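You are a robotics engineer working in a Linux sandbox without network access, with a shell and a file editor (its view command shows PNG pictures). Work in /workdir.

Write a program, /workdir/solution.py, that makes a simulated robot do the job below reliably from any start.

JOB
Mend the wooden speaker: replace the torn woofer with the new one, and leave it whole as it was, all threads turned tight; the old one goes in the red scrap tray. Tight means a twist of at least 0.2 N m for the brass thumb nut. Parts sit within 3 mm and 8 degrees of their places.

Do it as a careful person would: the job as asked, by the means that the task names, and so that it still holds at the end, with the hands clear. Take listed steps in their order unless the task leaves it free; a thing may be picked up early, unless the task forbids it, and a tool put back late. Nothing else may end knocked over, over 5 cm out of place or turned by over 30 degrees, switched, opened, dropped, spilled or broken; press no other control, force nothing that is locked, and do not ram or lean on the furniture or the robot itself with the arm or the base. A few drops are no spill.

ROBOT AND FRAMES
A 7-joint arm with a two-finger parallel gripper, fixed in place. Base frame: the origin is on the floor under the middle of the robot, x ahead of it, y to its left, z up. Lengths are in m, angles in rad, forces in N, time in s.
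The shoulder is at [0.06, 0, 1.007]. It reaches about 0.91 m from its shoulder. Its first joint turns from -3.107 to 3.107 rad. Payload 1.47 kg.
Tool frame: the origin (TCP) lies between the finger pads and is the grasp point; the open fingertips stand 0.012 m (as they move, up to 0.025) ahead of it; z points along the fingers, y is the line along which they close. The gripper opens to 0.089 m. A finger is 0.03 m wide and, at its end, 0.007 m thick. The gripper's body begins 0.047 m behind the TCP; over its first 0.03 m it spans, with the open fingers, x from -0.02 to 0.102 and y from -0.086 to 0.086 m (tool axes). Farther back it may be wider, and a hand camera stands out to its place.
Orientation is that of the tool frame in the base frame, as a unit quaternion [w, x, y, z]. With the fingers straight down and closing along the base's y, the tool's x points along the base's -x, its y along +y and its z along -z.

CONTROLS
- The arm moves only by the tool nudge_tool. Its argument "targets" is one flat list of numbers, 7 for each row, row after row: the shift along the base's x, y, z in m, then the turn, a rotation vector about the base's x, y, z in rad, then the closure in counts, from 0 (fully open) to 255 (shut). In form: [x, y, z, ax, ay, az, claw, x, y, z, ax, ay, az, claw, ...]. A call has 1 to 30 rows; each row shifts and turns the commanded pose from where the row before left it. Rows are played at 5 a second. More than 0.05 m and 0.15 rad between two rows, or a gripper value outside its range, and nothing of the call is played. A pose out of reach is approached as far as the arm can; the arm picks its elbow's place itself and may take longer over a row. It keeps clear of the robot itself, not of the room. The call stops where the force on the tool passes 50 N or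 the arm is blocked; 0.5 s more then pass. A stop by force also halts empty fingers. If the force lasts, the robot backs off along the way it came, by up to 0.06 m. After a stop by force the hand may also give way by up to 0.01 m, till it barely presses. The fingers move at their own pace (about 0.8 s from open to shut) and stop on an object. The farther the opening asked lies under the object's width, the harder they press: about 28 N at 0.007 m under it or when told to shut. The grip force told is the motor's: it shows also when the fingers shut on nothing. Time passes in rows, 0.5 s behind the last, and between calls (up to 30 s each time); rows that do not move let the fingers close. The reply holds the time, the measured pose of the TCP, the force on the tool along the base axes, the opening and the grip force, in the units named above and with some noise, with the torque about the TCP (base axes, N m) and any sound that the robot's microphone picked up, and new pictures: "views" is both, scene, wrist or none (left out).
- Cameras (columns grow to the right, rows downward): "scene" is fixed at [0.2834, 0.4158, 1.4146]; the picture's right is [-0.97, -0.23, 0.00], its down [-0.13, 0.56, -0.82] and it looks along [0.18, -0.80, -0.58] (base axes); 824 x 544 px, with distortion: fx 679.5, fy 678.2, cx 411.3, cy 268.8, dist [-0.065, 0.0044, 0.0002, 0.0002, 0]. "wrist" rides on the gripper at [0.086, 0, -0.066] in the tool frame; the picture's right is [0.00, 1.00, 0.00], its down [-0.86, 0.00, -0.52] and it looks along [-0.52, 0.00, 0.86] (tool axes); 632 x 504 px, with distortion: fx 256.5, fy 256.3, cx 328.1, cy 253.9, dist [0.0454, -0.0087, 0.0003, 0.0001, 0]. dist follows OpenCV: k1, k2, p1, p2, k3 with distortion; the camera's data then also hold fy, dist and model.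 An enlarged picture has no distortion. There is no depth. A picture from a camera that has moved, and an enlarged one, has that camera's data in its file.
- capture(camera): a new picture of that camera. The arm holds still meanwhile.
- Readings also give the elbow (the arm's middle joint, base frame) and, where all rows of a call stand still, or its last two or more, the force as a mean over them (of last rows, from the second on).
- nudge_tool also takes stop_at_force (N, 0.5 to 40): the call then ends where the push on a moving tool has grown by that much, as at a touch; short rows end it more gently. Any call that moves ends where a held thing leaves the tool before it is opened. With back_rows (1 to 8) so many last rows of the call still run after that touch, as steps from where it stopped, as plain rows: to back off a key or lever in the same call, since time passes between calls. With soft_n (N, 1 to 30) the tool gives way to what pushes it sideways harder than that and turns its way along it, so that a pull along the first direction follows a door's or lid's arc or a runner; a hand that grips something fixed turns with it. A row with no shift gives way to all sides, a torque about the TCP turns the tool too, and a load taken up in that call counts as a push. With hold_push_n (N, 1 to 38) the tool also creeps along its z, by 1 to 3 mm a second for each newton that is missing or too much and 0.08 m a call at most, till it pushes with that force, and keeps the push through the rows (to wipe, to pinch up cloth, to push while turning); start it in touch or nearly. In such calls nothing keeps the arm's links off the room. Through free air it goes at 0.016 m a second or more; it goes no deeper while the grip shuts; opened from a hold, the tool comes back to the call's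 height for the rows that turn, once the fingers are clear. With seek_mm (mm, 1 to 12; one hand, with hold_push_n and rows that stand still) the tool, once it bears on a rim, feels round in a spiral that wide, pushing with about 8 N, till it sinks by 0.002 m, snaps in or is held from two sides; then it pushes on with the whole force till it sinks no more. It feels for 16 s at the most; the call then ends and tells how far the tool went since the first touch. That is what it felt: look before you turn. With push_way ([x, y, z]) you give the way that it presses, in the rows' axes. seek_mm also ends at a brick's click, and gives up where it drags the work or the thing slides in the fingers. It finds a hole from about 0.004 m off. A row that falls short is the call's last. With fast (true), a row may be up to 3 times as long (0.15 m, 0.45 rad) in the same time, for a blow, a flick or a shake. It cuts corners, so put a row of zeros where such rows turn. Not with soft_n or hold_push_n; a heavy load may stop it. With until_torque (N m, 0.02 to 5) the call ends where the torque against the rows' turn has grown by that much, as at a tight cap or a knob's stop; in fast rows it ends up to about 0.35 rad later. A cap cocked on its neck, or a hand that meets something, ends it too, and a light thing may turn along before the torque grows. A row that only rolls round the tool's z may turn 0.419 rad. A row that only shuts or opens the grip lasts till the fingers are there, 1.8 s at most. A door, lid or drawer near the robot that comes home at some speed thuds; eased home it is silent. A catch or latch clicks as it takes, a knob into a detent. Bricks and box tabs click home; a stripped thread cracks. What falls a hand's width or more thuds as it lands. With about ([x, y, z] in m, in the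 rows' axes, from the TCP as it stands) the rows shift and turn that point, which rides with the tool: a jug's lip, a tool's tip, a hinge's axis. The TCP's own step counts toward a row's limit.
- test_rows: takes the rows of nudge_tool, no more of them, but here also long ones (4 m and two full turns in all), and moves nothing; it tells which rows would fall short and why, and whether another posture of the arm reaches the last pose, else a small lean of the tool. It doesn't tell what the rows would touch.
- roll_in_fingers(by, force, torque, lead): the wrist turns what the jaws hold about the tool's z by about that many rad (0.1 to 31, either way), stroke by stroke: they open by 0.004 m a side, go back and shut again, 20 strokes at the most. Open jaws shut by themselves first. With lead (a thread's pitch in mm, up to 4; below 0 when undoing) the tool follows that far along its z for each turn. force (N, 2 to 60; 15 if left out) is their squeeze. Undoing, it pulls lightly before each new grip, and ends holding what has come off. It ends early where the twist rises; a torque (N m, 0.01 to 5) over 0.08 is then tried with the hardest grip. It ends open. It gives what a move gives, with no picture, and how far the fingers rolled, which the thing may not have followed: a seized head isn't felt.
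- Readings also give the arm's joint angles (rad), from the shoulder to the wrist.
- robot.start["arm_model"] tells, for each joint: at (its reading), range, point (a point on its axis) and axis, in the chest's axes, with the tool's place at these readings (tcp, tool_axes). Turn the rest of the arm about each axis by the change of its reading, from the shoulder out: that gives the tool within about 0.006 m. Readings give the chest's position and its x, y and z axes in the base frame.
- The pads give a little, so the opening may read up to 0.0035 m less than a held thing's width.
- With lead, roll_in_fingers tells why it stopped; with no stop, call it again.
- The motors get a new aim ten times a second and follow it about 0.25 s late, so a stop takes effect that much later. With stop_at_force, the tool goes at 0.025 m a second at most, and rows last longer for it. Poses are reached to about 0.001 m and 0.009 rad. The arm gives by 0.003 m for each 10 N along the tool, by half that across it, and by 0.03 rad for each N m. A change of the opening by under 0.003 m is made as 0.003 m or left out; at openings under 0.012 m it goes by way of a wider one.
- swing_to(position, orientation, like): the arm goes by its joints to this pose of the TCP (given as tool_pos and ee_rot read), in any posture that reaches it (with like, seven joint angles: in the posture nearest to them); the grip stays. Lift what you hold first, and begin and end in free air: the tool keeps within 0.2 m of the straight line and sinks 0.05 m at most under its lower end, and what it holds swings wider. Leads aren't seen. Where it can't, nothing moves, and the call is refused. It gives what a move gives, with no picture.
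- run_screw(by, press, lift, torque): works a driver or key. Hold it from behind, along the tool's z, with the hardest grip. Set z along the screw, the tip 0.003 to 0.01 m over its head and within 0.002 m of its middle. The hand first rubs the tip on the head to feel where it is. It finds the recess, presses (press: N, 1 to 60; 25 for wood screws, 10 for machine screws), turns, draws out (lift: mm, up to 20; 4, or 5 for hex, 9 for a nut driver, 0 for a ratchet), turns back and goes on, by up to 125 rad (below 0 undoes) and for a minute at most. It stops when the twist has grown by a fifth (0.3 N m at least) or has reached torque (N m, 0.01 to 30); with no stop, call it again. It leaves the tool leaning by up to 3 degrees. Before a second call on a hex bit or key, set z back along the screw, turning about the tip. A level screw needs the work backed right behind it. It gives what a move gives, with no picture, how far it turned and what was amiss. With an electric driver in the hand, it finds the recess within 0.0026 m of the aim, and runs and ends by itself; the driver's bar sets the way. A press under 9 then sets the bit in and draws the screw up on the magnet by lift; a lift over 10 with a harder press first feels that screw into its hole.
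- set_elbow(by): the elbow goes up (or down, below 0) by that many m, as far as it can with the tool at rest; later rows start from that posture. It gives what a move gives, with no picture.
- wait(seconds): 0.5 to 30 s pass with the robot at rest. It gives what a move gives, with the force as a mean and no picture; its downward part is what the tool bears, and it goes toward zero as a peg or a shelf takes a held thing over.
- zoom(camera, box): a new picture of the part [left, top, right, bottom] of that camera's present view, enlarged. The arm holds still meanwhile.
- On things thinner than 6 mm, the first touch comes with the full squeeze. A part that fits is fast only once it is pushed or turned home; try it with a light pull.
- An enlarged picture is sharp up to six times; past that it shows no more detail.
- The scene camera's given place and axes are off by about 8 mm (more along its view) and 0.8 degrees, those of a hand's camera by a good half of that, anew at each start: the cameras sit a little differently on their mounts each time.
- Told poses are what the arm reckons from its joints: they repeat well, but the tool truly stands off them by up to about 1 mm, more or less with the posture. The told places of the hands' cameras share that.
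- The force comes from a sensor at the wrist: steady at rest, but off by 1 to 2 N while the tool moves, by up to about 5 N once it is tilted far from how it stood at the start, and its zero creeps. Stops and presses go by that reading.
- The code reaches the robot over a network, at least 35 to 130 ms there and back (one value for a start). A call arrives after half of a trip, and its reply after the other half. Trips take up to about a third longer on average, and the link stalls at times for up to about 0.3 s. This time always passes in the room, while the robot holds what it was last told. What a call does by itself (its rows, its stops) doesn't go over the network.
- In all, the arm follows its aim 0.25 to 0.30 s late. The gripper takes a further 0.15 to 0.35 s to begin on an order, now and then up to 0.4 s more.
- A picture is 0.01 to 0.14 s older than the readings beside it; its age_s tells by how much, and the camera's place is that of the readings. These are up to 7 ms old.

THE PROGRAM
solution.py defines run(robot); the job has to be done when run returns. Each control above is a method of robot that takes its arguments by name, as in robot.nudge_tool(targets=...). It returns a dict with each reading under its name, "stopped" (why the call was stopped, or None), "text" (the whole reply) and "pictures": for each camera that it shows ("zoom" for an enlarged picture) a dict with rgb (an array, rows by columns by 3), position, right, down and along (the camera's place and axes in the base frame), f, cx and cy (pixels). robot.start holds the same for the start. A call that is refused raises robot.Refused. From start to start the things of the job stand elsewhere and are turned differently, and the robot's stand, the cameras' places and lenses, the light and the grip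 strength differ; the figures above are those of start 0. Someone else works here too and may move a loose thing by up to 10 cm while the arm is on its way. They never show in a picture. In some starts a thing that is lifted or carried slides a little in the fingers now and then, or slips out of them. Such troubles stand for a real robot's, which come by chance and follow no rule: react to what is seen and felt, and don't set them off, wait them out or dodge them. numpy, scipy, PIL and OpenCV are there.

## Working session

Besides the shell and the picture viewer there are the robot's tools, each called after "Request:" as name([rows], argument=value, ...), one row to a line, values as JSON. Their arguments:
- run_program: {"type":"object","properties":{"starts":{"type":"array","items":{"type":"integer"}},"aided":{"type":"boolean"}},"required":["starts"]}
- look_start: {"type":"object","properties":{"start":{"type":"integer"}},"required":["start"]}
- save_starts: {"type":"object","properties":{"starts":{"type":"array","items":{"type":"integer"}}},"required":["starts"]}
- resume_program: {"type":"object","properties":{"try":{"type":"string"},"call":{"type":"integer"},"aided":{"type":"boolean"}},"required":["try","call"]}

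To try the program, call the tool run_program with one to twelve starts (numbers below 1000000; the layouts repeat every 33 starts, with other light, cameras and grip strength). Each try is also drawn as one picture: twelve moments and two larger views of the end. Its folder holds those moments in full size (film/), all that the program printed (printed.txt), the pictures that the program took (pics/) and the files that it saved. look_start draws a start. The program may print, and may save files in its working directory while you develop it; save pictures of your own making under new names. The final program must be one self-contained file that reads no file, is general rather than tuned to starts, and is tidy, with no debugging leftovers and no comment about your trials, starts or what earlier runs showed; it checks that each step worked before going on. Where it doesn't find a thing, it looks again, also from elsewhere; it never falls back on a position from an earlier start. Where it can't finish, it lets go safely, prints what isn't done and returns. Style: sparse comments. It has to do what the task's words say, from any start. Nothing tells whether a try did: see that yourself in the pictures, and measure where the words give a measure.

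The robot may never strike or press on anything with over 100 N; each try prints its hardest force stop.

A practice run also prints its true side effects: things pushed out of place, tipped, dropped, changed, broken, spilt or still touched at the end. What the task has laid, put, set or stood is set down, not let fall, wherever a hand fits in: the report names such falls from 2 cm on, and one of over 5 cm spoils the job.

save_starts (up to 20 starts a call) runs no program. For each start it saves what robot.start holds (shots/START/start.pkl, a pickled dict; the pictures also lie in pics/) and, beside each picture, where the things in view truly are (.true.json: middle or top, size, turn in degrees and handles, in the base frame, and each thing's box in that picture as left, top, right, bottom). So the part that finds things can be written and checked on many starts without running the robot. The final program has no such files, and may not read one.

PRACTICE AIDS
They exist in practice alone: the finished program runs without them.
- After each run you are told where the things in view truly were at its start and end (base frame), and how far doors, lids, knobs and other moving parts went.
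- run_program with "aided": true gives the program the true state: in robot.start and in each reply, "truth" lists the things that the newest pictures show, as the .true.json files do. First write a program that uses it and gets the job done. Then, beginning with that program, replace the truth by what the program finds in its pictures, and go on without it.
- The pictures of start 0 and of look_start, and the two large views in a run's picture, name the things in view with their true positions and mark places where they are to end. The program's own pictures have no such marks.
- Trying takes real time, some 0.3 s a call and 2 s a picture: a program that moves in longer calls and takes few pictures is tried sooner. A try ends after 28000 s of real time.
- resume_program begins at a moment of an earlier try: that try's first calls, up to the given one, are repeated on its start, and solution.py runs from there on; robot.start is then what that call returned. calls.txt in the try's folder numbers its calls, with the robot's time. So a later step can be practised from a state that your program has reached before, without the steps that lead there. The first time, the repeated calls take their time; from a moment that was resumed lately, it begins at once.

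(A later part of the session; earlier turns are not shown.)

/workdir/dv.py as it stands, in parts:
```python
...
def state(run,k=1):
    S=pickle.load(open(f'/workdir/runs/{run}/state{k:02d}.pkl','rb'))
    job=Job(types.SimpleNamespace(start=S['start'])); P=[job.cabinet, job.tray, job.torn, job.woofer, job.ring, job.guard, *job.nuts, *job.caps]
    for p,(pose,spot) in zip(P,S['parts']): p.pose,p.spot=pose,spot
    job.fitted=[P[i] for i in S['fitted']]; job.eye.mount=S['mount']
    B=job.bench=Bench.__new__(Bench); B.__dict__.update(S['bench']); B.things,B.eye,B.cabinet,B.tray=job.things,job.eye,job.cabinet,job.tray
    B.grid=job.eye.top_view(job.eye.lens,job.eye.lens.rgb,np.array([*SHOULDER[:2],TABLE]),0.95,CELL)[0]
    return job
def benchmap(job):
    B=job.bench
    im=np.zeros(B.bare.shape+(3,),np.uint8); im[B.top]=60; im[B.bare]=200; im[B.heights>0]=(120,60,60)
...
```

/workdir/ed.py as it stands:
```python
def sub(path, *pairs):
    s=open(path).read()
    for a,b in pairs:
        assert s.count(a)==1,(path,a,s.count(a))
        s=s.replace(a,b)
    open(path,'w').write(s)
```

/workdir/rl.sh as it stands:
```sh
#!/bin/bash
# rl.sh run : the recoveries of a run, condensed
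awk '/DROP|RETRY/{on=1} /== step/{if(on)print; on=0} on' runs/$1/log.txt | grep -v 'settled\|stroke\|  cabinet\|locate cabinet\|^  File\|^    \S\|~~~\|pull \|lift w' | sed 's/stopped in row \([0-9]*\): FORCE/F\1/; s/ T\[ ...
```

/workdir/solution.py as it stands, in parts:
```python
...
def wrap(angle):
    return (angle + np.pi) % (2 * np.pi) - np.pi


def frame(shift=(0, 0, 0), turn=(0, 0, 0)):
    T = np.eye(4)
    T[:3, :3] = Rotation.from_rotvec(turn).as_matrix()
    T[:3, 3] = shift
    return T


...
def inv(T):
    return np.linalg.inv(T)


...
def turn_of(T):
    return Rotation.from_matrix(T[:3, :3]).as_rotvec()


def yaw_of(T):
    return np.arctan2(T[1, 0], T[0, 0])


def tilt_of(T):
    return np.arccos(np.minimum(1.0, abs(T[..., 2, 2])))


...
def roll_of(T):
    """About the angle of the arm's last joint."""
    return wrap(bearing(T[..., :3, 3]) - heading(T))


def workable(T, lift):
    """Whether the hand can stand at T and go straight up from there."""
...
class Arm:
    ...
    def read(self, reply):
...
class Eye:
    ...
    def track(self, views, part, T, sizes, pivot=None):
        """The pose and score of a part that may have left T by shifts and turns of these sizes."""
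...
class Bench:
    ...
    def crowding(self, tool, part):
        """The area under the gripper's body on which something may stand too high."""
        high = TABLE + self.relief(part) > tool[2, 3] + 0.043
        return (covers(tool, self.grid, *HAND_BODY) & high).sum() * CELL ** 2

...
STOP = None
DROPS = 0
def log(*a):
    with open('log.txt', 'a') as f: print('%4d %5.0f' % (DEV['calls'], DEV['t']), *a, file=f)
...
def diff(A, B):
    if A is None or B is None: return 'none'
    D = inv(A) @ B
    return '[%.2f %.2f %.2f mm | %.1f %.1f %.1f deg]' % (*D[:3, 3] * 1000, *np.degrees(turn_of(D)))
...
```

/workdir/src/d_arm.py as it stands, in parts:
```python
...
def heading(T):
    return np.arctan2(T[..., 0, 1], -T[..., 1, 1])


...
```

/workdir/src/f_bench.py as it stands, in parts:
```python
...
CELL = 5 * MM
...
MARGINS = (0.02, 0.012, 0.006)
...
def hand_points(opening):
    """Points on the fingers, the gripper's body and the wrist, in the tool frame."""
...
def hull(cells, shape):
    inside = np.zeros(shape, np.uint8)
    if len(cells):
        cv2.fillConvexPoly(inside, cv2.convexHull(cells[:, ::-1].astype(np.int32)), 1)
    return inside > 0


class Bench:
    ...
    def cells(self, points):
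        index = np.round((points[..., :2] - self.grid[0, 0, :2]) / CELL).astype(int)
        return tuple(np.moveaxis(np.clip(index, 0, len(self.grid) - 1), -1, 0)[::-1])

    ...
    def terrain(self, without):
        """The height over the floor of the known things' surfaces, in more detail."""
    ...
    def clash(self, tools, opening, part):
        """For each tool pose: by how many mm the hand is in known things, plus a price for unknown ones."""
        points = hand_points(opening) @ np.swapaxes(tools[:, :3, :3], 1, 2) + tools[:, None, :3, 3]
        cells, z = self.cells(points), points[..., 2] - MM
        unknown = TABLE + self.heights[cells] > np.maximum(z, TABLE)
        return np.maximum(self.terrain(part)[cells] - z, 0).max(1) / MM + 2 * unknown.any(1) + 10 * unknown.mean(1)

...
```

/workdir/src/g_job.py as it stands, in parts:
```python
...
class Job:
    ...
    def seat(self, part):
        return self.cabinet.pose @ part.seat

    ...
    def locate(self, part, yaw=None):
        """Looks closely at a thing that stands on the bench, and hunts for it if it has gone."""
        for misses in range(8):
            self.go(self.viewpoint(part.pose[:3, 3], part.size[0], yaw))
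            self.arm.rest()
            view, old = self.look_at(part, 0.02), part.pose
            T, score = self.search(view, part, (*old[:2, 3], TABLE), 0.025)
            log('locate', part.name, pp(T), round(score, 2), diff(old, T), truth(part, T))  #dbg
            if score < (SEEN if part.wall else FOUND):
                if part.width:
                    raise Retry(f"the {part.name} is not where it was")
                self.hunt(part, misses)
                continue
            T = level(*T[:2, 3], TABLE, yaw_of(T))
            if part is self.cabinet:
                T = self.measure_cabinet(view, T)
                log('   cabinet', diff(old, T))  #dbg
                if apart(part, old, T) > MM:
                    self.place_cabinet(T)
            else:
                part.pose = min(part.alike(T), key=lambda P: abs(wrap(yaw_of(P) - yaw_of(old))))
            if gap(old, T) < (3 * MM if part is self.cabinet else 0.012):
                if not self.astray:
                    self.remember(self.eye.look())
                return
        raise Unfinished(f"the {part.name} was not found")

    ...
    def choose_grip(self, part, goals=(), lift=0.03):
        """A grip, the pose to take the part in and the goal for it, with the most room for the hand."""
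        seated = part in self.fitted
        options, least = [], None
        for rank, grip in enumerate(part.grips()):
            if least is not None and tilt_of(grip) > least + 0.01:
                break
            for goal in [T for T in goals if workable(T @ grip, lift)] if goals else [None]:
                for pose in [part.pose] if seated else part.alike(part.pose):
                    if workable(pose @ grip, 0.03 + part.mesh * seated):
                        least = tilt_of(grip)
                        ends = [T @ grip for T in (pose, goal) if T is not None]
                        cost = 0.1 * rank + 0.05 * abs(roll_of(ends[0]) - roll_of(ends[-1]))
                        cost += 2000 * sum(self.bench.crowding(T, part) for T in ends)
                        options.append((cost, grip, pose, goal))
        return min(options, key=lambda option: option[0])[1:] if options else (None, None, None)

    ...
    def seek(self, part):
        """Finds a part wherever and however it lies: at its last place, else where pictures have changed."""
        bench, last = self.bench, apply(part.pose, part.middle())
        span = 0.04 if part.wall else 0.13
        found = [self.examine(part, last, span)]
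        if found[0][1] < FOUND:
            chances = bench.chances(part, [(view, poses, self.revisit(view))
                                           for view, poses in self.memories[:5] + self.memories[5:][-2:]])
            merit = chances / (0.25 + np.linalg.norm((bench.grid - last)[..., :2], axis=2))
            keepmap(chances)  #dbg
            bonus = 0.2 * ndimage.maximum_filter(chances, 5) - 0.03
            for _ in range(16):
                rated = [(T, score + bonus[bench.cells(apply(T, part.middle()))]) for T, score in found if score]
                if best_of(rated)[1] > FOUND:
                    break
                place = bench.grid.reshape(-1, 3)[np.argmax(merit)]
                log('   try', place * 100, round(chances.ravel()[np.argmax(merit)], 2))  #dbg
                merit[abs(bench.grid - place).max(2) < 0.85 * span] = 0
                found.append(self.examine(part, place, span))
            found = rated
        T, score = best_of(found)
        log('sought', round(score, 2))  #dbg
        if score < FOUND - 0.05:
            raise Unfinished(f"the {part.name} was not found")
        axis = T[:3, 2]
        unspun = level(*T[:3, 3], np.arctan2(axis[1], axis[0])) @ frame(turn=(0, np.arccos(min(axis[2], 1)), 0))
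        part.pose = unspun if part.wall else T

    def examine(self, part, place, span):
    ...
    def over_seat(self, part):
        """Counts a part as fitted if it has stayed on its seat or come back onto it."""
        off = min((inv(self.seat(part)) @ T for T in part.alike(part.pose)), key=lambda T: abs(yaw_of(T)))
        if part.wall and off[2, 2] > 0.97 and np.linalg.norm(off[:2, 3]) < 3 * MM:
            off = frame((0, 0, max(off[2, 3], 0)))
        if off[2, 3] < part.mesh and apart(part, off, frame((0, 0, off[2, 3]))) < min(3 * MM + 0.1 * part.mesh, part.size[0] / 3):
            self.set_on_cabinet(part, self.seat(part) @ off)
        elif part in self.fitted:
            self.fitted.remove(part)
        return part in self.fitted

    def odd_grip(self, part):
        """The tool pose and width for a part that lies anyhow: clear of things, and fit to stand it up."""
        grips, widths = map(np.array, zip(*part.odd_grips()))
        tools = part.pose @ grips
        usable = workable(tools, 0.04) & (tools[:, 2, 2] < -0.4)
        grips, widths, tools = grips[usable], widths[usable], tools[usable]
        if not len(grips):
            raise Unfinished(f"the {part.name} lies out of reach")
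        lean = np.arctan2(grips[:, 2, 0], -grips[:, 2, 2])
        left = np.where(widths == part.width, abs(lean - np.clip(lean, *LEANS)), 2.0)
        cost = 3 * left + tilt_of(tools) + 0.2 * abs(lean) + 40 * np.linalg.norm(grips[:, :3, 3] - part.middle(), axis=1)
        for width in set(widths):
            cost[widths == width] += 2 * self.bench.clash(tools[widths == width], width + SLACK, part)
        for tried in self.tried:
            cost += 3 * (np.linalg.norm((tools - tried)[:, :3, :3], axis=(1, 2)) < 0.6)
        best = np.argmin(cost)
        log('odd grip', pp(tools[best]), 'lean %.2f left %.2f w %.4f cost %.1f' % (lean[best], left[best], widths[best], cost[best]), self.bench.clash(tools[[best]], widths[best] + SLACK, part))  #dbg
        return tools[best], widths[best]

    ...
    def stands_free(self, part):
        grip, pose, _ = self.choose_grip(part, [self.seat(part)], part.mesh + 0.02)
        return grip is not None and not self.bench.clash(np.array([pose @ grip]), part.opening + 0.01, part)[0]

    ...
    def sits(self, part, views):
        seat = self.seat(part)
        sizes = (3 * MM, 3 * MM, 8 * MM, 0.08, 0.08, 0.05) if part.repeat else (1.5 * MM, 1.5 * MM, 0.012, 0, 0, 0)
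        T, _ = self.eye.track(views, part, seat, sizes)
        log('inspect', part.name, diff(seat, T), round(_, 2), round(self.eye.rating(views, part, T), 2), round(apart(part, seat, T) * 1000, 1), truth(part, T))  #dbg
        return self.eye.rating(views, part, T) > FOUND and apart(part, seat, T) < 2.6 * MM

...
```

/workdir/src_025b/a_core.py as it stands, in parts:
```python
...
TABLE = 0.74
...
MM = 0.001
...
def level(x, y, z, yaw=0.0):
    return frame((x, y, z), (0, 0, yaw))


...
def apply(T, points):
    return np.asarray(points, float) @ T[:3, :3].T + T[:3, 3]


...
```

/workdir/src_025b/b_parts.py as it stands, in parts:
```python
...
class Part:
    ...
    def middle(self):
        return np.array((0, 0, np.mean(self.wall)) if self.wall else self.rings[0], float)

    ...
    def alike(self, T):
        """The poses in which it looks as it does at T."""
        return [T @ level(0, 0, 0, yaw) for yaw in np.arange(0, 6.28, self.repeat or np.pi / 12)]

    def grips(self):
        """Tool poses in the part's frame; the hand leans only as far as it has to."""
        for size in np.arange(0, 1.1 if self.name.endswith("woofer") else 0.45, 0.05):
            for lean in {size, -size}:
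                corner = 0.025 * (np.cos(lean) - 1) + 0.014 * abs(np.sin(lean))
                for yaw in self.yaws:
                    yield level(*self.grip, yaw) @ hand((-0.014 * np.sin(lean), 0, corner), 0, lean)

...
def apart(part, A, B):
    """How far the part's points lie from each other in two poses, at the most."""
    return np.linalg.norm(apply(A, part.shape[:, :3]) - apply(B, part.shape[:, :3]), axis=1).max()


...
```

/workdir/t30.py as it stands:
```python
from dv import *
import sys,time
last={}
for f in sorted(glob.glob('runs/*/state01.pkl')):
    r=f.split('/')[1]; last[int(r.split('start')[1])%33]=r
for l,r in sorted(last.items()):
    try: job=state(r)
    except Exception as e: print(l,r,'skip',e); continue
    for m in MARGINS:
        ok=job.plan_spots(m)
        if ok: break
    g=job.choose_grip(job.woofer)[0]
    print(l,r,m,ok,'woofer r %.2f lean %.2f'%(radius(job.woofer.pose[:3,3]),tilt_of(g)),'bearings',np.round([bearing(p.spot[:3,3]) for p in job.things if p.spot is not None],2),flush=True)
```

```bash
cd /workdir && python - <<'E'
from ed import sub
sub('t30.py',("    for m in MARGINS:\n","    B=job.bench\n    if not hasattr(B,'top'): B.top=hull(np.argwhere(B.bare),B.bare.shape)\n    B.brink=np.exp(-ndimage.distance_transform_edt(B.top) * CELL / 0.07)\n    for m in MARGINS:\n"))
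E
python t30.py
```

```text
0 019_start0 0.02 True woofer r 0.69 lean 0.00 bearings [-0.53 -0.67 -0.52 -0.86 -0.79  0.21]
1 022_start34 0.02 True woofer r 0.83 lean 0.55 bearings [-0.16  0.55  0.37  0.91  1.31  1.42  1.04]
2 022_start35 0.02 True woofer r 0.77 lean 0.25 bearings [ 1.41  1.16  0.05 -0.05 -0.07  1.    0.53]
3 024_start69 0.02 True woofer r 0.78 lean 0.30 bearings [ 1.54  1.24  0.46  0.75 -0.07 -0.17  0.84]
4 023_start37 0.02 True woofer r 0.65 lean 0.00 bearings [-0.24  0.44  0.33  0.06  0.39  1.17]
5 024_start71 0.02 True woofer r 0.84 lean 0.55 bearings [ 1.62 -0.16  0.54  0.77  0.88  0.49  0.86]
6 023_start39 0.02 True woofer r 0.74 lean 0.10 bearings [ 1.51  0.7   0.2   0.68  0.77 -0.04  1.15]
7 024_start73 0.02 True woofer r 0.78 lean 0.30 bearings [ 1.55  1.25  0.44  0.78 -0.18  0.88  0.85]
8 020_start8 0.02 True woofer r 0.88 lean 0.85 bearings [1.3  0.42 0.62 1.41 0.33 0.91 0.93]
9 025_start75 0.02 True woofer r 0.80 lean 0.35 bearings [ 1.6   1.25  0.51  0.78  0.26 -0.18  0.86]
10 024_start76 0.02 True woofer r 0.75 lean 0.15 bearings [0.76 1.38 1.12 1.26 1.39 1.48 1.09]
11 027_start77 0.02 True woofer r 0.80 lean 0.40 bearings [ 1.45  0.62 -0.04 -0.14  0.46  1.53  1.1 ]
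12 024_start78 0.02 True woofer r 0.82 lean 0.45 bearings [-0.12  1.26  0.77  0.88  1.45  1.53  0.86]
13 024_start79 0.02 True woofer r 0.80 lean 0.35 bearings [ 0.34  0.37  0.73  0.91 -0.25  1.01  1.06]
14 025_start80 0.02 True woofer r 0.79 lean 0.35 bearings [ 1.44  0.64 -0.01 -0.12  0.48  1.09  1.09]
15 025_start81 0.02 True woofer r 0.81 lean 0.40 bearings [1.54 0.31 0.77 0.88 1.14 1.26 0.86]
16 025_start82 0.02 True woofer r 0.76 lean 0.20 bearings [1.29 0.22 0.53 0.77 0.45 0.88 0.85]
17 027_start83 0.012 True woofer r 0.80 lean 0.35 bearings [1.72 1.72 1.09 0.51 1.45 0.51 1.24]
18 020_start18 0.02 True woofer r 0.83 lean 0.50 bearings [1.34 0.95 0.23 0.83 0.32 0.82 0.35]
19 025_start85 0.02 True woofer r 0.80 lean 0.35 bearings [1.32 0.28 0.76 0.51 0.23 0.57 0.86]
20 025_start86 0.02 True woofer r 0.86 lean 0.65 bearings [ 1.64  0.34  0.76  1.14 -0.26  1.26  0.85]
21 025_start87 0.02 True woofer r 0.75 lean 0.15 bearings [-1.04 -0.33 -0.71  0.15 -1.07 -1.02  0.3 ]
22 027_start88 0.02 True woofer r 0.81 lean 0.40 bearings [1.02 0.52 1.25 1.62 1.4  1.37 1.76]
23 027_start89 0.02 True woofer r 0.86 lean 0.70 bearings [ 0.43  1.21  0.78  1.4  -0.19  0.98  0.85]
24 020_start24 0.02 True woofer r 0.66 lean 0.00 bearings [ 0.77  0.32  0.48  0.55  0.6  -0.41]
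25 025_start91 0.02 True woofer r 0.77 lean 0.25 bearings [ 1.48  0.57  0.83 -0.11  0.82  1.13  1.09]
26 025_start92 0.02 True woofer r 0.80 lean 0.40 bearings [1.57 0.41 0.85 1.23 0.33 1.34 0.95]
27 027_start93 0.02 True woofer r 0.80 lean 0.40 bearings [1.33 0.25 0.18 0.77 0.88 1.44 0.86]
28 027_start94 0.02 True woofer r 0.74 lean 0.15 bearings [0.88 0.97 0.29 0.59 0.33 0.86 0.25]
29 027_start95 0.02 True woofer r 0.79 lean 0.35 bearings [ 0.38  1.16 -0.25  1.    0.41  0.96  0.51]
30 027_start96 0.02 True woofer r 0.64 lean 0.00 bearings [1.41 1.62 1.73 0.89 0.83 1.79]
31 019_start31 0.02 True woofer r 0.81 lean 0.45 bearings [0.   1.57 0.4  1.26 0.34 0.42 0.97]
32 027_start98 0.02 True woofer r 0.78 lean 0.30 bearings [-0.03  1.44  0.49  0.7   0.38  0.84  1.1 ]
```

```bash
cd /workdir && for r in 77 93 96 44; do echo "#### $r"; W=170 ./rl.sh 027_start$r | head -48; done
```

```text
#### 77
 279 554 RETRY the hand was stopped on its way w0.0000 F[-0.3 0. -0.2] j7 -2.22 stopped in row 2: the held thing left the tool; the commanded pose is now the measured one
 294 578 examine new woofer [13.09 58.1 79.3 ] (0.1397 0.5882 0.7400 y-127.8 t1.3) 1.0 0.81 te [-0.79 -0.42 -0.42] tilt 0
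 303 594 examine new woofer [13.85 58.86 79.3 ] (0.1386 0.5879 0.7396 y-128.1 t0.4) 1.0 0.84 te [-0.32 -0.12 -0.21] tilt 0
 303 594 sought 0.84
 312 618 locate new woofer (0.1386 0.5879 0.7397 y-128.1 t0.0) 0.87 [-0.02 -0.06 -0.28 mm | 0.0 0.0 -0.0 deg] te [-0.37 0.06 -0.22] tilt 0
 316 623 last look new woofer [0.02 -0.09 -0.07 mm | 0.0 -0.0 -0.1 deg] 0.79 te [-0.27 0. -0.43] tilt 0
 320 629 grasp new woofer [-0.33 -0.02 0.10 mm | 0.2 -0.1 -0.0 deg] 0.0 w0.0221 F[-0.6 0.4 -0.5] j7 -2.39 
 327 645 hold new woofer [-0.44 0.06 -0.51 mm | 0.1 0.3 0.0 deg] 0.73 0.66 te [-0.16 -0.01 0.65] tilt 0
 331 653 lower 4 [ 0.61 -0.12 -0.31] w0.0221 F[-1. -0.2 -2.3] j7 0.99 F6
 332 655 lower 6 [ 0.31 -0.12 -0.41] w0.0221 F[-0.2 0.2 -3.5] j7 0.99 F4
 335 657 inspect new woofer [0.50 0.49 -0.22 mm | 0.0 0.2 0.0 deg] 0.68 0.68 1.0 te [-0.6 0.23 -0.23] tilt 0
 335 657 == step 9 put_on clamp ring
 428 824 RETRY the nut is not where it was w0.0380 F[-0.1 -0.1 -0.2] j7 0.86 
 440 841 examine nut [74.58 -2.49 74.98] (0.6922 -0.0175 0.7400 y116.4 t1.5) 1.0 0.61 te [-0.07 0.33 -0.04] tilt 0
 449 855 examine nut [69.2 -1.73 74.98] (0.6921 -0.0172 0.7401 y149.8 t0.6) 1.0 0.55 te [-0.15 0.17 -0.14] tilt 0
 449 855 sought 0.55
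 449 855 odd grip (0.6960 -0.0216 0.7703 y-48.6 t2.4) lean -0.04 left 0.00 w 0.0255 cost 0.9 [0.]
 454 874 grasp nut [0.32 -0.26 -0.34 mm | 0.2 0.3 -0.1 deg] 0.04 w0.0260 F[-0.2 0.3 -0.4] j7 0.62 
 455 877 aside nut (0.4850 0.3350 0.7400 y-10.0 t0.0) (0.4823 0.3294 0.7706 y-114.9 t2.1) 2.67
 458 888 hold nut [-0.08 0.41 -0.12 mm | 0.0 0.1 -0.0 deg] 0.74 0.27 te [-0.11 0.37 0.3 ] tilt 0
 460 894 lower 3.5 [ 0.18 0.08 -0.1 ] w0.0255 F[-0.3 -0.1 0.4] j7 2.43 F7
 469 908 locate nut (0.4855 0.3352 0.7394 y0.0 t0.0) 0.89 [0.45 0.30 -0.63 mm | -0.0 0.0 10.0 deg] te [-0.5 -0.21 0.63] tilt 0
 473 920 last look nut [-0.23 -0.56 -0.38 mm | 0.0 -0.0 0.0 deg] 0.78 te [-0.01 -0.58 0.38] tilt 0
 475 924 grasp nut [-0.25 -0.44 -0.10 mm | -0.0 -0.0 0.4 deg] 0.0 w0.0255 F[-0.1 0. -0.3] j7 2.74 
 478 929 ! nudge_tool stopped in row 6: the held thing left the tool; the commanded pose is now the measured one heard: thud
 478 929 RETRY the hand was stopped on its way w0.0000 F[ 0.3 0.2 -0.3] j7 2.48 heard: thud | stopped in row 6: the held thing left the tool; the commanded pose is now th
 493 948 examine nut [49.63 30.99 74.98] (0.4761 0.3500 0.7403 y34.2 t0.9) 1.0 0.62 te [-0.08 -0.1 -0.32] tilt 0
 503 964 examine nut [47.61 35.01 75.01] (0.4757 0.3499 0.7404 y52.1 t2.6) 1.0 0.59 te [-0.03 -0.04 -0.42] tilt 0
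 503 964 sought 0.59
 510 981 locate nut (0.4768 0.3507 0.7390 y0.0 t0.0) 0.89 [1.29 0.31 -0.96 mm | -0.0 0.0 -24.0 deg] te [-0.79 -0.72 0.96] tilt 0
 515 989 last look nut [0.33 -0.39 -0.39 mm | -0.0 0.0 0.0 deg] 0.81 te [-0.33 -0.5 0.39] tilt 0
 519 995 grasp nut [-0.19 -0.33 -0.30 mm | -0.2 0.0 0.3 deg] 0.0 w0.0255 F[-0.4 0. -0.4] j7 2.54 
 528 1006 hold nut [0.27 -0.17 0.06 mm | 0.0 -0.2 0.0 deg] 0.66 0.29 te [0.04 0.49 0.15] tilt 1
 532 1011 lower 4 [-0.36 0.4 -0.6 ] w0.0253 F[-0.5 0.2 -0.2] j7 1.07 F6
 558 1076 inspect nut [0.12 -0.16 0.34 mm | 0.0 0.0 0.0 deg] 0.51 0.72 0.4 te [-0.59 0.48 0.66] tilt 0
 558 1076 == step 12 tighten nut
#### 93
 132 276 RETRY the hand was stopped on its way w0.0000 F[ 0.2 0.1 -0.1] j7 0.61 heard: thud | stopped in row 17: the held thing left the tool; the commanded pose is now t
 146 292 examine nut [70.94 12.06 74.98] (0.7116 0.1193 0.7400 y-24.7 t3.0) 1.0 0.6 te [ 0.51 0.37 -0.01] tilt 0
 155 307 examine nut [71.15 11.98 74.98] (0.7116 0.1188 0.7408 y-47.1 t3.4) 1.0 0.6 te [ 0.43 0.75 -0.82] tilt 0
 155 307 sought 0.6
 155 307 odd grip (0.7171 0.1209 0.7703 y21.1 t2.4) lean -0.04 left 0.00 w 0.0255 cost 0.9 [0.]
 159 323 grasp nut [-0.03 0.37 -0.53 mm | -0.0 0.0 -0.0 deg] 0.04 w0.0256 F[0. 0.7 0. ] j7 -0.22 
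 160 326 aside nut (0.7100 0.1150 0.7400 y50.0 t0.0) (0.7153 0.1125 0.7708 y-25.0 t2.3) 0.61
 163 334 hold nut [-0.00 -0.23 -0.15 mm | -0.4 -0.1 0.0 deg] 0.76 0.28 te [-0.3 -0.51 0.34] tilt 0
 165 339 lower 3.5 [0.5 0.66 0.1 ] w0.0256 F[0.1 0. 0.3] j7 0.48 F7
 170 346 locate nut (0.7095 0.1151 0.7394 y0.0 t0.0) 0.92 [-0.26 0.41 -0.61 mm | -0.0 -0.0 -50.0 deg] te [ 0.48 -0.06 0.61] tilt 0
 171 346 == step 5 take_off nut
 291 579 RETRY the hand was stopped on its way w0.0000 F[ 0. 0.5 -0.9] j7 -1.18 stopped in row 5: the held thing left the tool; the commanded pose is now the measured one
 305 601 examine new woofer [16.47 42.54 79.3 ] (0.1656 0.4244 0.7397 y25.3 t0.5) 1.0 0.86 te [ 0.48 0.25 -0.11] tilt 0
 314 618 examine new woofer [16.56 42.49 79.27] (0.1666 0.4248 0.7400 y25.3 t0.5) 1.0 0.86 te [-0.16 0.1 -0.58] tilt 0
 314 618 sought 0.86
 321 638 locate new woofer (0.1656 0.4249 0.7398 y25.4 t0.0) 0.84 [-0.76 0.54 -0.19 mm | 0.0 -0.0 0.1 deg] te [ 0.46 -0.02 -0.31] tilt 0
 325 643 last look new woofer [-0.10 -0.13 -0.08 mm | -0.0 -0.0 0.1 deg] 0.78 te [ 0.51 0.12 -0.42] tilt 0
 330 649 grasp new woofer [0.21 -0.00 0.10 mm | -0.3 0.2 -0.0 deg] 0.0 w0.0216 F[ 0.5 0.8 -0.8] j7 1.78 
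 338 666 hold new woofer [-0.32 -0.00 0.00 mm | -0.1 0.1 0.0 deg] 0.75 0.68 te [-0.4 0.11 -0.37] tilt 0
 344 675 lower 4 [ 0.1 -0.32 -0.2 ] w0.0216 F[-0.8 0.9 -0.6] j7 1.55 F6
 345 677 lower 6 [ 0.3 -0.32 -0.2 ] w0.0216 F[ 0.3 0.4 -3.3] j7 1.55 F4
 348 679 inspect new woofer [0.24 0.36 -0.19 mm | -0.0 0.2 0.0 deg] 0.68 0.68 0.8 te [ 0.01 -0.25 -0.26] tilt 0
 348 679 == step 9 put_on clamp ring
#### 96
 244 470 RETRY the new woofer is not where it was w0.0397 F[ 0.1 0.2 -0.2] j7 2.25 
 256 489 examine new woofer [55.37 41.28 79.3 ] (0.5135 0.3611 0.7391 y-93.1 t0.9) 1.0 0.74 te [-0.1 -0.63 0.4 ] tilt 0
 265 505 examine new woofer [51.43 36.11 79.21] (0.5134 0.3606 0.7391 y-92.9 t0.6) 1.0 0.83 te [ 0.12 -0.33 0.28] tilt 0
 265 505 sought 0.83
 272 523 locate new woofer (0.5141 0.3608 0.7396 y-92.9 t0.0) 0.87 [-0.30 0.61 -0.36 mm | 0.0 -0.0 -0.0 deg] te [-0.23 -0.37 -0.14] tilt 0
 277 529 last look new woofer [0.16 -0.05 -0.12 mm | -0.0 -0.0 -0.1 deg] 0.76 te [-0.14 -0.21 -0.38] tilt 0
 283 536 grasp new woofer [-0.51 -0.06 -0.00 mm | -0.2 0.1 0.1 deg] 0.0 w0.0221 F[ 0.5 0.7 -0.1] j7 2.23 
 289 549 hold new woofer [-0.20 -0.07 -0.28 mm | 0.1 0.0 0.1 deg] 0.74 0.71 te [-0.34 -0.57 -0.23] tilt 0
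 295 559 lower 4 [ 0.55 0.08 -0.08] w0.0221 F[ 0.1 0.5 -3. ] j7 1.33 F6
 296 560 lower 6 [ 0.45 -0.02 -0.08] w0.0221 F[ 0.3 0.2 -2.6] j7 1.33 F4
 299 563 inspect new woofer [-0.02 0.08 -0.40 mm | 0.1 0.2 -0.4 deg] 0.73 0.73 1.0 te [ 0.64 -0.62 -0.04] tilt 0
 299 563 == step 9 put_on clamp ring
#### 44
 298 580 RETRY the clamp ring is not where it was w0.0283 F[-0.5 1.3 0. ] j7 -0.17 
 310 595 examine clamp ring [43.52 26.98 75.2 ] (0.4146 0.3419 0.7394 y140.7 t0.3) 1.0 0.91 te [ 0.4 -0.89 0.63] tilt 0
 319 611 examine clamp ring [41.46 34.19 75.14] (0.4151 0.3420 0.7400 y140.6 t0.2) 1.0 0.92 te [-0.04 -0.98 0.01] tilt 0
 319 611 sought 0.92
 326 624 locate clamp ring (0.4152 0.3418 0.7399 y140.8 t0.0) 0.89 [-0.24 0.01 -0.08 mm | -0.0 -0.0 0.2 deg] te [-0.24 -0.83 0.08] tilt 0
 331 632 last look clamp ring [-0.34 0.21 -0.05 mm | 0.0 0.0 -0.2 deg] 0.75 te [-0.11 -1.21 0.05] tilt 0
 334 636 grasp clamp ring [-0.06 -0.14 -0.50 mm | 0.1 0.0 0.3 deg] 0.0 w0.0157 F[-0.4 1.5 -0.2] j7 -0.02 
 340 645 hold clamp ring [0.23 0.10 0.18 mm | 0.1 0.0 0.4 deg] 0.76 0.68 te [-0.35 -0.74 0.08] tilt 0
 345 652 lower 4 [0.07 0.1 0.53] w0.0157 F[-0.4 1.3 -1.7] j7 -0.41 F5
 346 653 lower 5 [0.57 0.3 0.23] w0.0157 F[-0.2 1.5 -0.2] j7 -0.41 F3
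 349 656 inspect clamp ring [0.08 0.75 0.17 mm | 0.0 -0.1 0.3 deg] 0.79 0.79 1.1 te [-1.08 -0.19 -0.17] tilt 0
 349 656 == step 10 put_on nut
```

```bash
cd /workdir && cat > t31.py <<'E'
from dv import *
for run,k,xy in (('027_start93',4,(.7116,.1188)),('027_start77',11,(.6921,-.0172))):
    job=state(run,k); part=job.nuts[0 if k==4 else 1]
    if part in job.fitted: job.fitted.remove(part)
    part.pose=level(*xy,TABLE,0.3)
    grip,pose,_=job.choose_grip(part,[job.seat(part)],part.mesh+.02)
    T=pose@grip; print(T[:3,3],heading(T),job.bench.clash(np.array([T]),part.opening+.01,part), job.stands_free(part))
    pts=apply(T,hand_points(part.opening+.01)); c=job.bench.cells(pts)
    print(pts[job.bench.terrain(part)[c]>pts[:,2]-MM][:5], pts[TABLE+job.bench.heights[c]>pts[:,2]][:5])
E
python t31.py
```

```text
[0.7116 0.1188 0.7685] 0.8235987755982984 [2.2] False
[] [[ 0.7356  0.0012  0.9685]
 [ 0.7356  0.0012  0.9985]
 [ 0.7356  0.0012  1.0285]
 [ 0.7594 -0.0209  0.9685]
 [ 0.7594 -0.0209  0.9985]]
[ 0.6921 -0.0172  0.7685] -1.0089969389957476 [7.5] False
[[ 0.6803  0.0203  0.8155]
 [ 0.6634  0.0096  0.8155]
 [ 0.6465 -0.001   0.8155]
 [ 0.6295 -0.0117  0.8155]
 [ 0.6126 -0.0223  0.8155]] []
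```

```bash
cd /workdir && python - <<'E'
from ed import sub
sub('src/b_parts.py',
('''    def grips(self):
''','''    def least_turned(self, T, old):
        return min(self.alike(T), key=lambda P: np.linalg.norm(turn_of(P @ inv(old))))

    def grips(self):
'''))
sub('src/g_job.py',
('''                part.pose = min(part.alike(T), key=lambda P: abs(wrap(yaw_of(P) - yaw_of(old))))
''','''                part.pose = part.least_turned(T, old)
'''),
('''        part.pose = unspun if part.wall else T
''','''        part.pose = unspun if part.wall else part.least_turned(T, part.pose)
'''),
('''        off = min((inv(self.seat(part)) @ T for T in part.alike(part.pose)), key=lambda T: abs(yaw_of(T)))
''','''        off = inv(self.seat(part)) @ part.least_turned(part.pose, self.seat(part))
'''),
('''        if off[2, 3] < part.mesh and apart(part, off, frame((0, 0, off[2, 3]))) < min(3 * MM + 0.1 * part.mesh, part.size[0] / 3):
''','''        play = min(3 * MM + 0.1 * part.mesh, part.size[0] / 3)
        if off[2, 3] < part.mesh and apart(part, off, frame((0, 0, off[2, 3]))) < play:
'''),
('''            for goal in [T for T in goals if workable(T @ grip, lift)] if goals else [None]:
                for pose in [part.pose] if seated else part.alike(part.pose):
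                    if workable(pose @ grip, 0.03 + part.mesh * seated):
                        least = tilt_of(grip)
                        ends = [T @ grip for T in (pose, goal) if T is not None]
                        cost = 0.1 * rank + 0.05 * abs(roll_of(ends[0]) - roll_of(ends[-1]))
                        cost += 2000 * sum(self.bench.crowding(T, part) for T in ends)
                        options.append((cost, grip, pose, goal))
''','''            for goal in [T for T in goals if workable(T @ grip, lift)] if goals else [None]:
                for turned, pose in enumerate([part.pose] if seated else part.alike(part.pose)):
                    if workable(pose @ grip, 0.03 + part.mesh * seated):
                        least = tilt_of(grip)
                        ends = [T @ grip for T in (pose, goal) if T is not None]
                        cost = 0.1 * rank + 0.05 * abs(roll_of(ends[0]) - roll_of(ends[-1]))
                        cost += 0.15 * part.repeat * turned + 2000 * sum(self.bench.crowding(T, part) for T in ends)
                        options.append((cost, grip, pose, goal))
'''),
('''        T, _ = self.eye.track(views, part, seat, sizes)
        log('inspect', part.name, diff(seat, T), round(_, 2), round(''','''        T, _ = self.eye.track(views, part, seat, sizes)
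        log('inspect', part.name, diff(seat, T), round('''),
('''        cost = 3 * left + tilt_of(tools) + 0.2 * abs(lean) + 40 * np.linalg.norm(grips[:, :3, 3] - part.middle(), axis=1)
''','''        cost = 3 * left + tilt_of(tools) + 0.2 * abs(lean)
        cost += 40 * np.linalg.norm(grips[:, :3, 3] - part.middle(), axis=1)
'''))
E
cat > lint.py <<'E'
import ast,re,sys,collections
src=open('solution.py').read(); tree=ast.parse(src)
for i,l in enumerate(src.split('\n'),1):
    if len(l)>120: print('long',i,len(l))
    if l!=l.rstrip(): print('ws',i)
words=collections.Counter(re.findall(r'[A-Za-z_]\w*',src))
for n in ast.walk(tree):
    if isinstance(n,(ast.FunctionDef,ast.ClassDef)) and words[n.name]<2: print('unused def',n.name)
    if isinstance(n,ast.Attribute) and isinstance(n.ctx,ast.Store):
        if not any(isinstance(m,ast.Attribute) and m.attr==n.attr and isinstance(m.ctx,ast.Load) for m in ast.walk(tree)): print('unused attr',n.attr)
    if isinstance(n,ast.FunctionDef):
        loads={m.id for m in ast.walk(n) if isinstance(m,ast.Name) and isinstance(m.ctx,ast.Load)}
        for m in ast.walk(n):
            if isinstance(m,ast.Name) and isinstance(m.ctx,ast.Store) and m.id not in loads and m.id!='_': print('unused var',n.name,m.id)
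        for a in n.args.args:
            if a.arg not in loads and a.arg!='self': print('unused arg',n.name,a.arg)
top={t.id for n in tree.body if isinstance(n,ast.Assign) for t in n.targets}
for t in top:
    if words[t]<2: print('unused const',t)
import builtins
known=set(dir(builtins))|top|{n.name for n in tree.body if isinstance(n,(ast.FunctionDef,ast.ClassDef))}|{a.asname or a.name for n in tree.body if isinstance(n,(ast.Import,ast.ImportFrom)) for a in n.names}
def check(f):
    loc={m.id for m in ast.walk(f) if isinstance(m,ast.Name) and isinstance(m.ctx,ast.Store)}|{m.arg for m in ast.walk(f) if isinstance(m,ast.arg)}|{m.name for m in ast.walk(f) if isinstance(m,(ast.FunctionDef,ast.ExceptHandler))}
    for m in ast.walk(f):
        if isinstance(m,ast.Name) and m.id not in loc|known: print('undefined',f.name,m.id)
for n in tree.body:
    for f in ([n] if isinstance(n,ast.FunctionDef) else n.body if isinstance(n,ast.ClassDef) else []):
        if isinstance(f,ast.FunctionDef): check(f)
print(len(re.findall(r'\n\n\n\n',src)),'triple blanks')
E
./build.sh final && python lint.py
```

```text
1762 solution.py
1 triple blanks
```

```bash
cd /workdir && sed -i -e :a -e '/^\n*$/{$d;N;ba' -e '}' src/c_view.py && ./build.sh final && python lint.py && ./build.sh dev None && sed -i 's/^DROPS = 0/DROPS = 3/' solution.py
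```

```text
1761 solution.py
0 triple blanks
1894 solution.py
```

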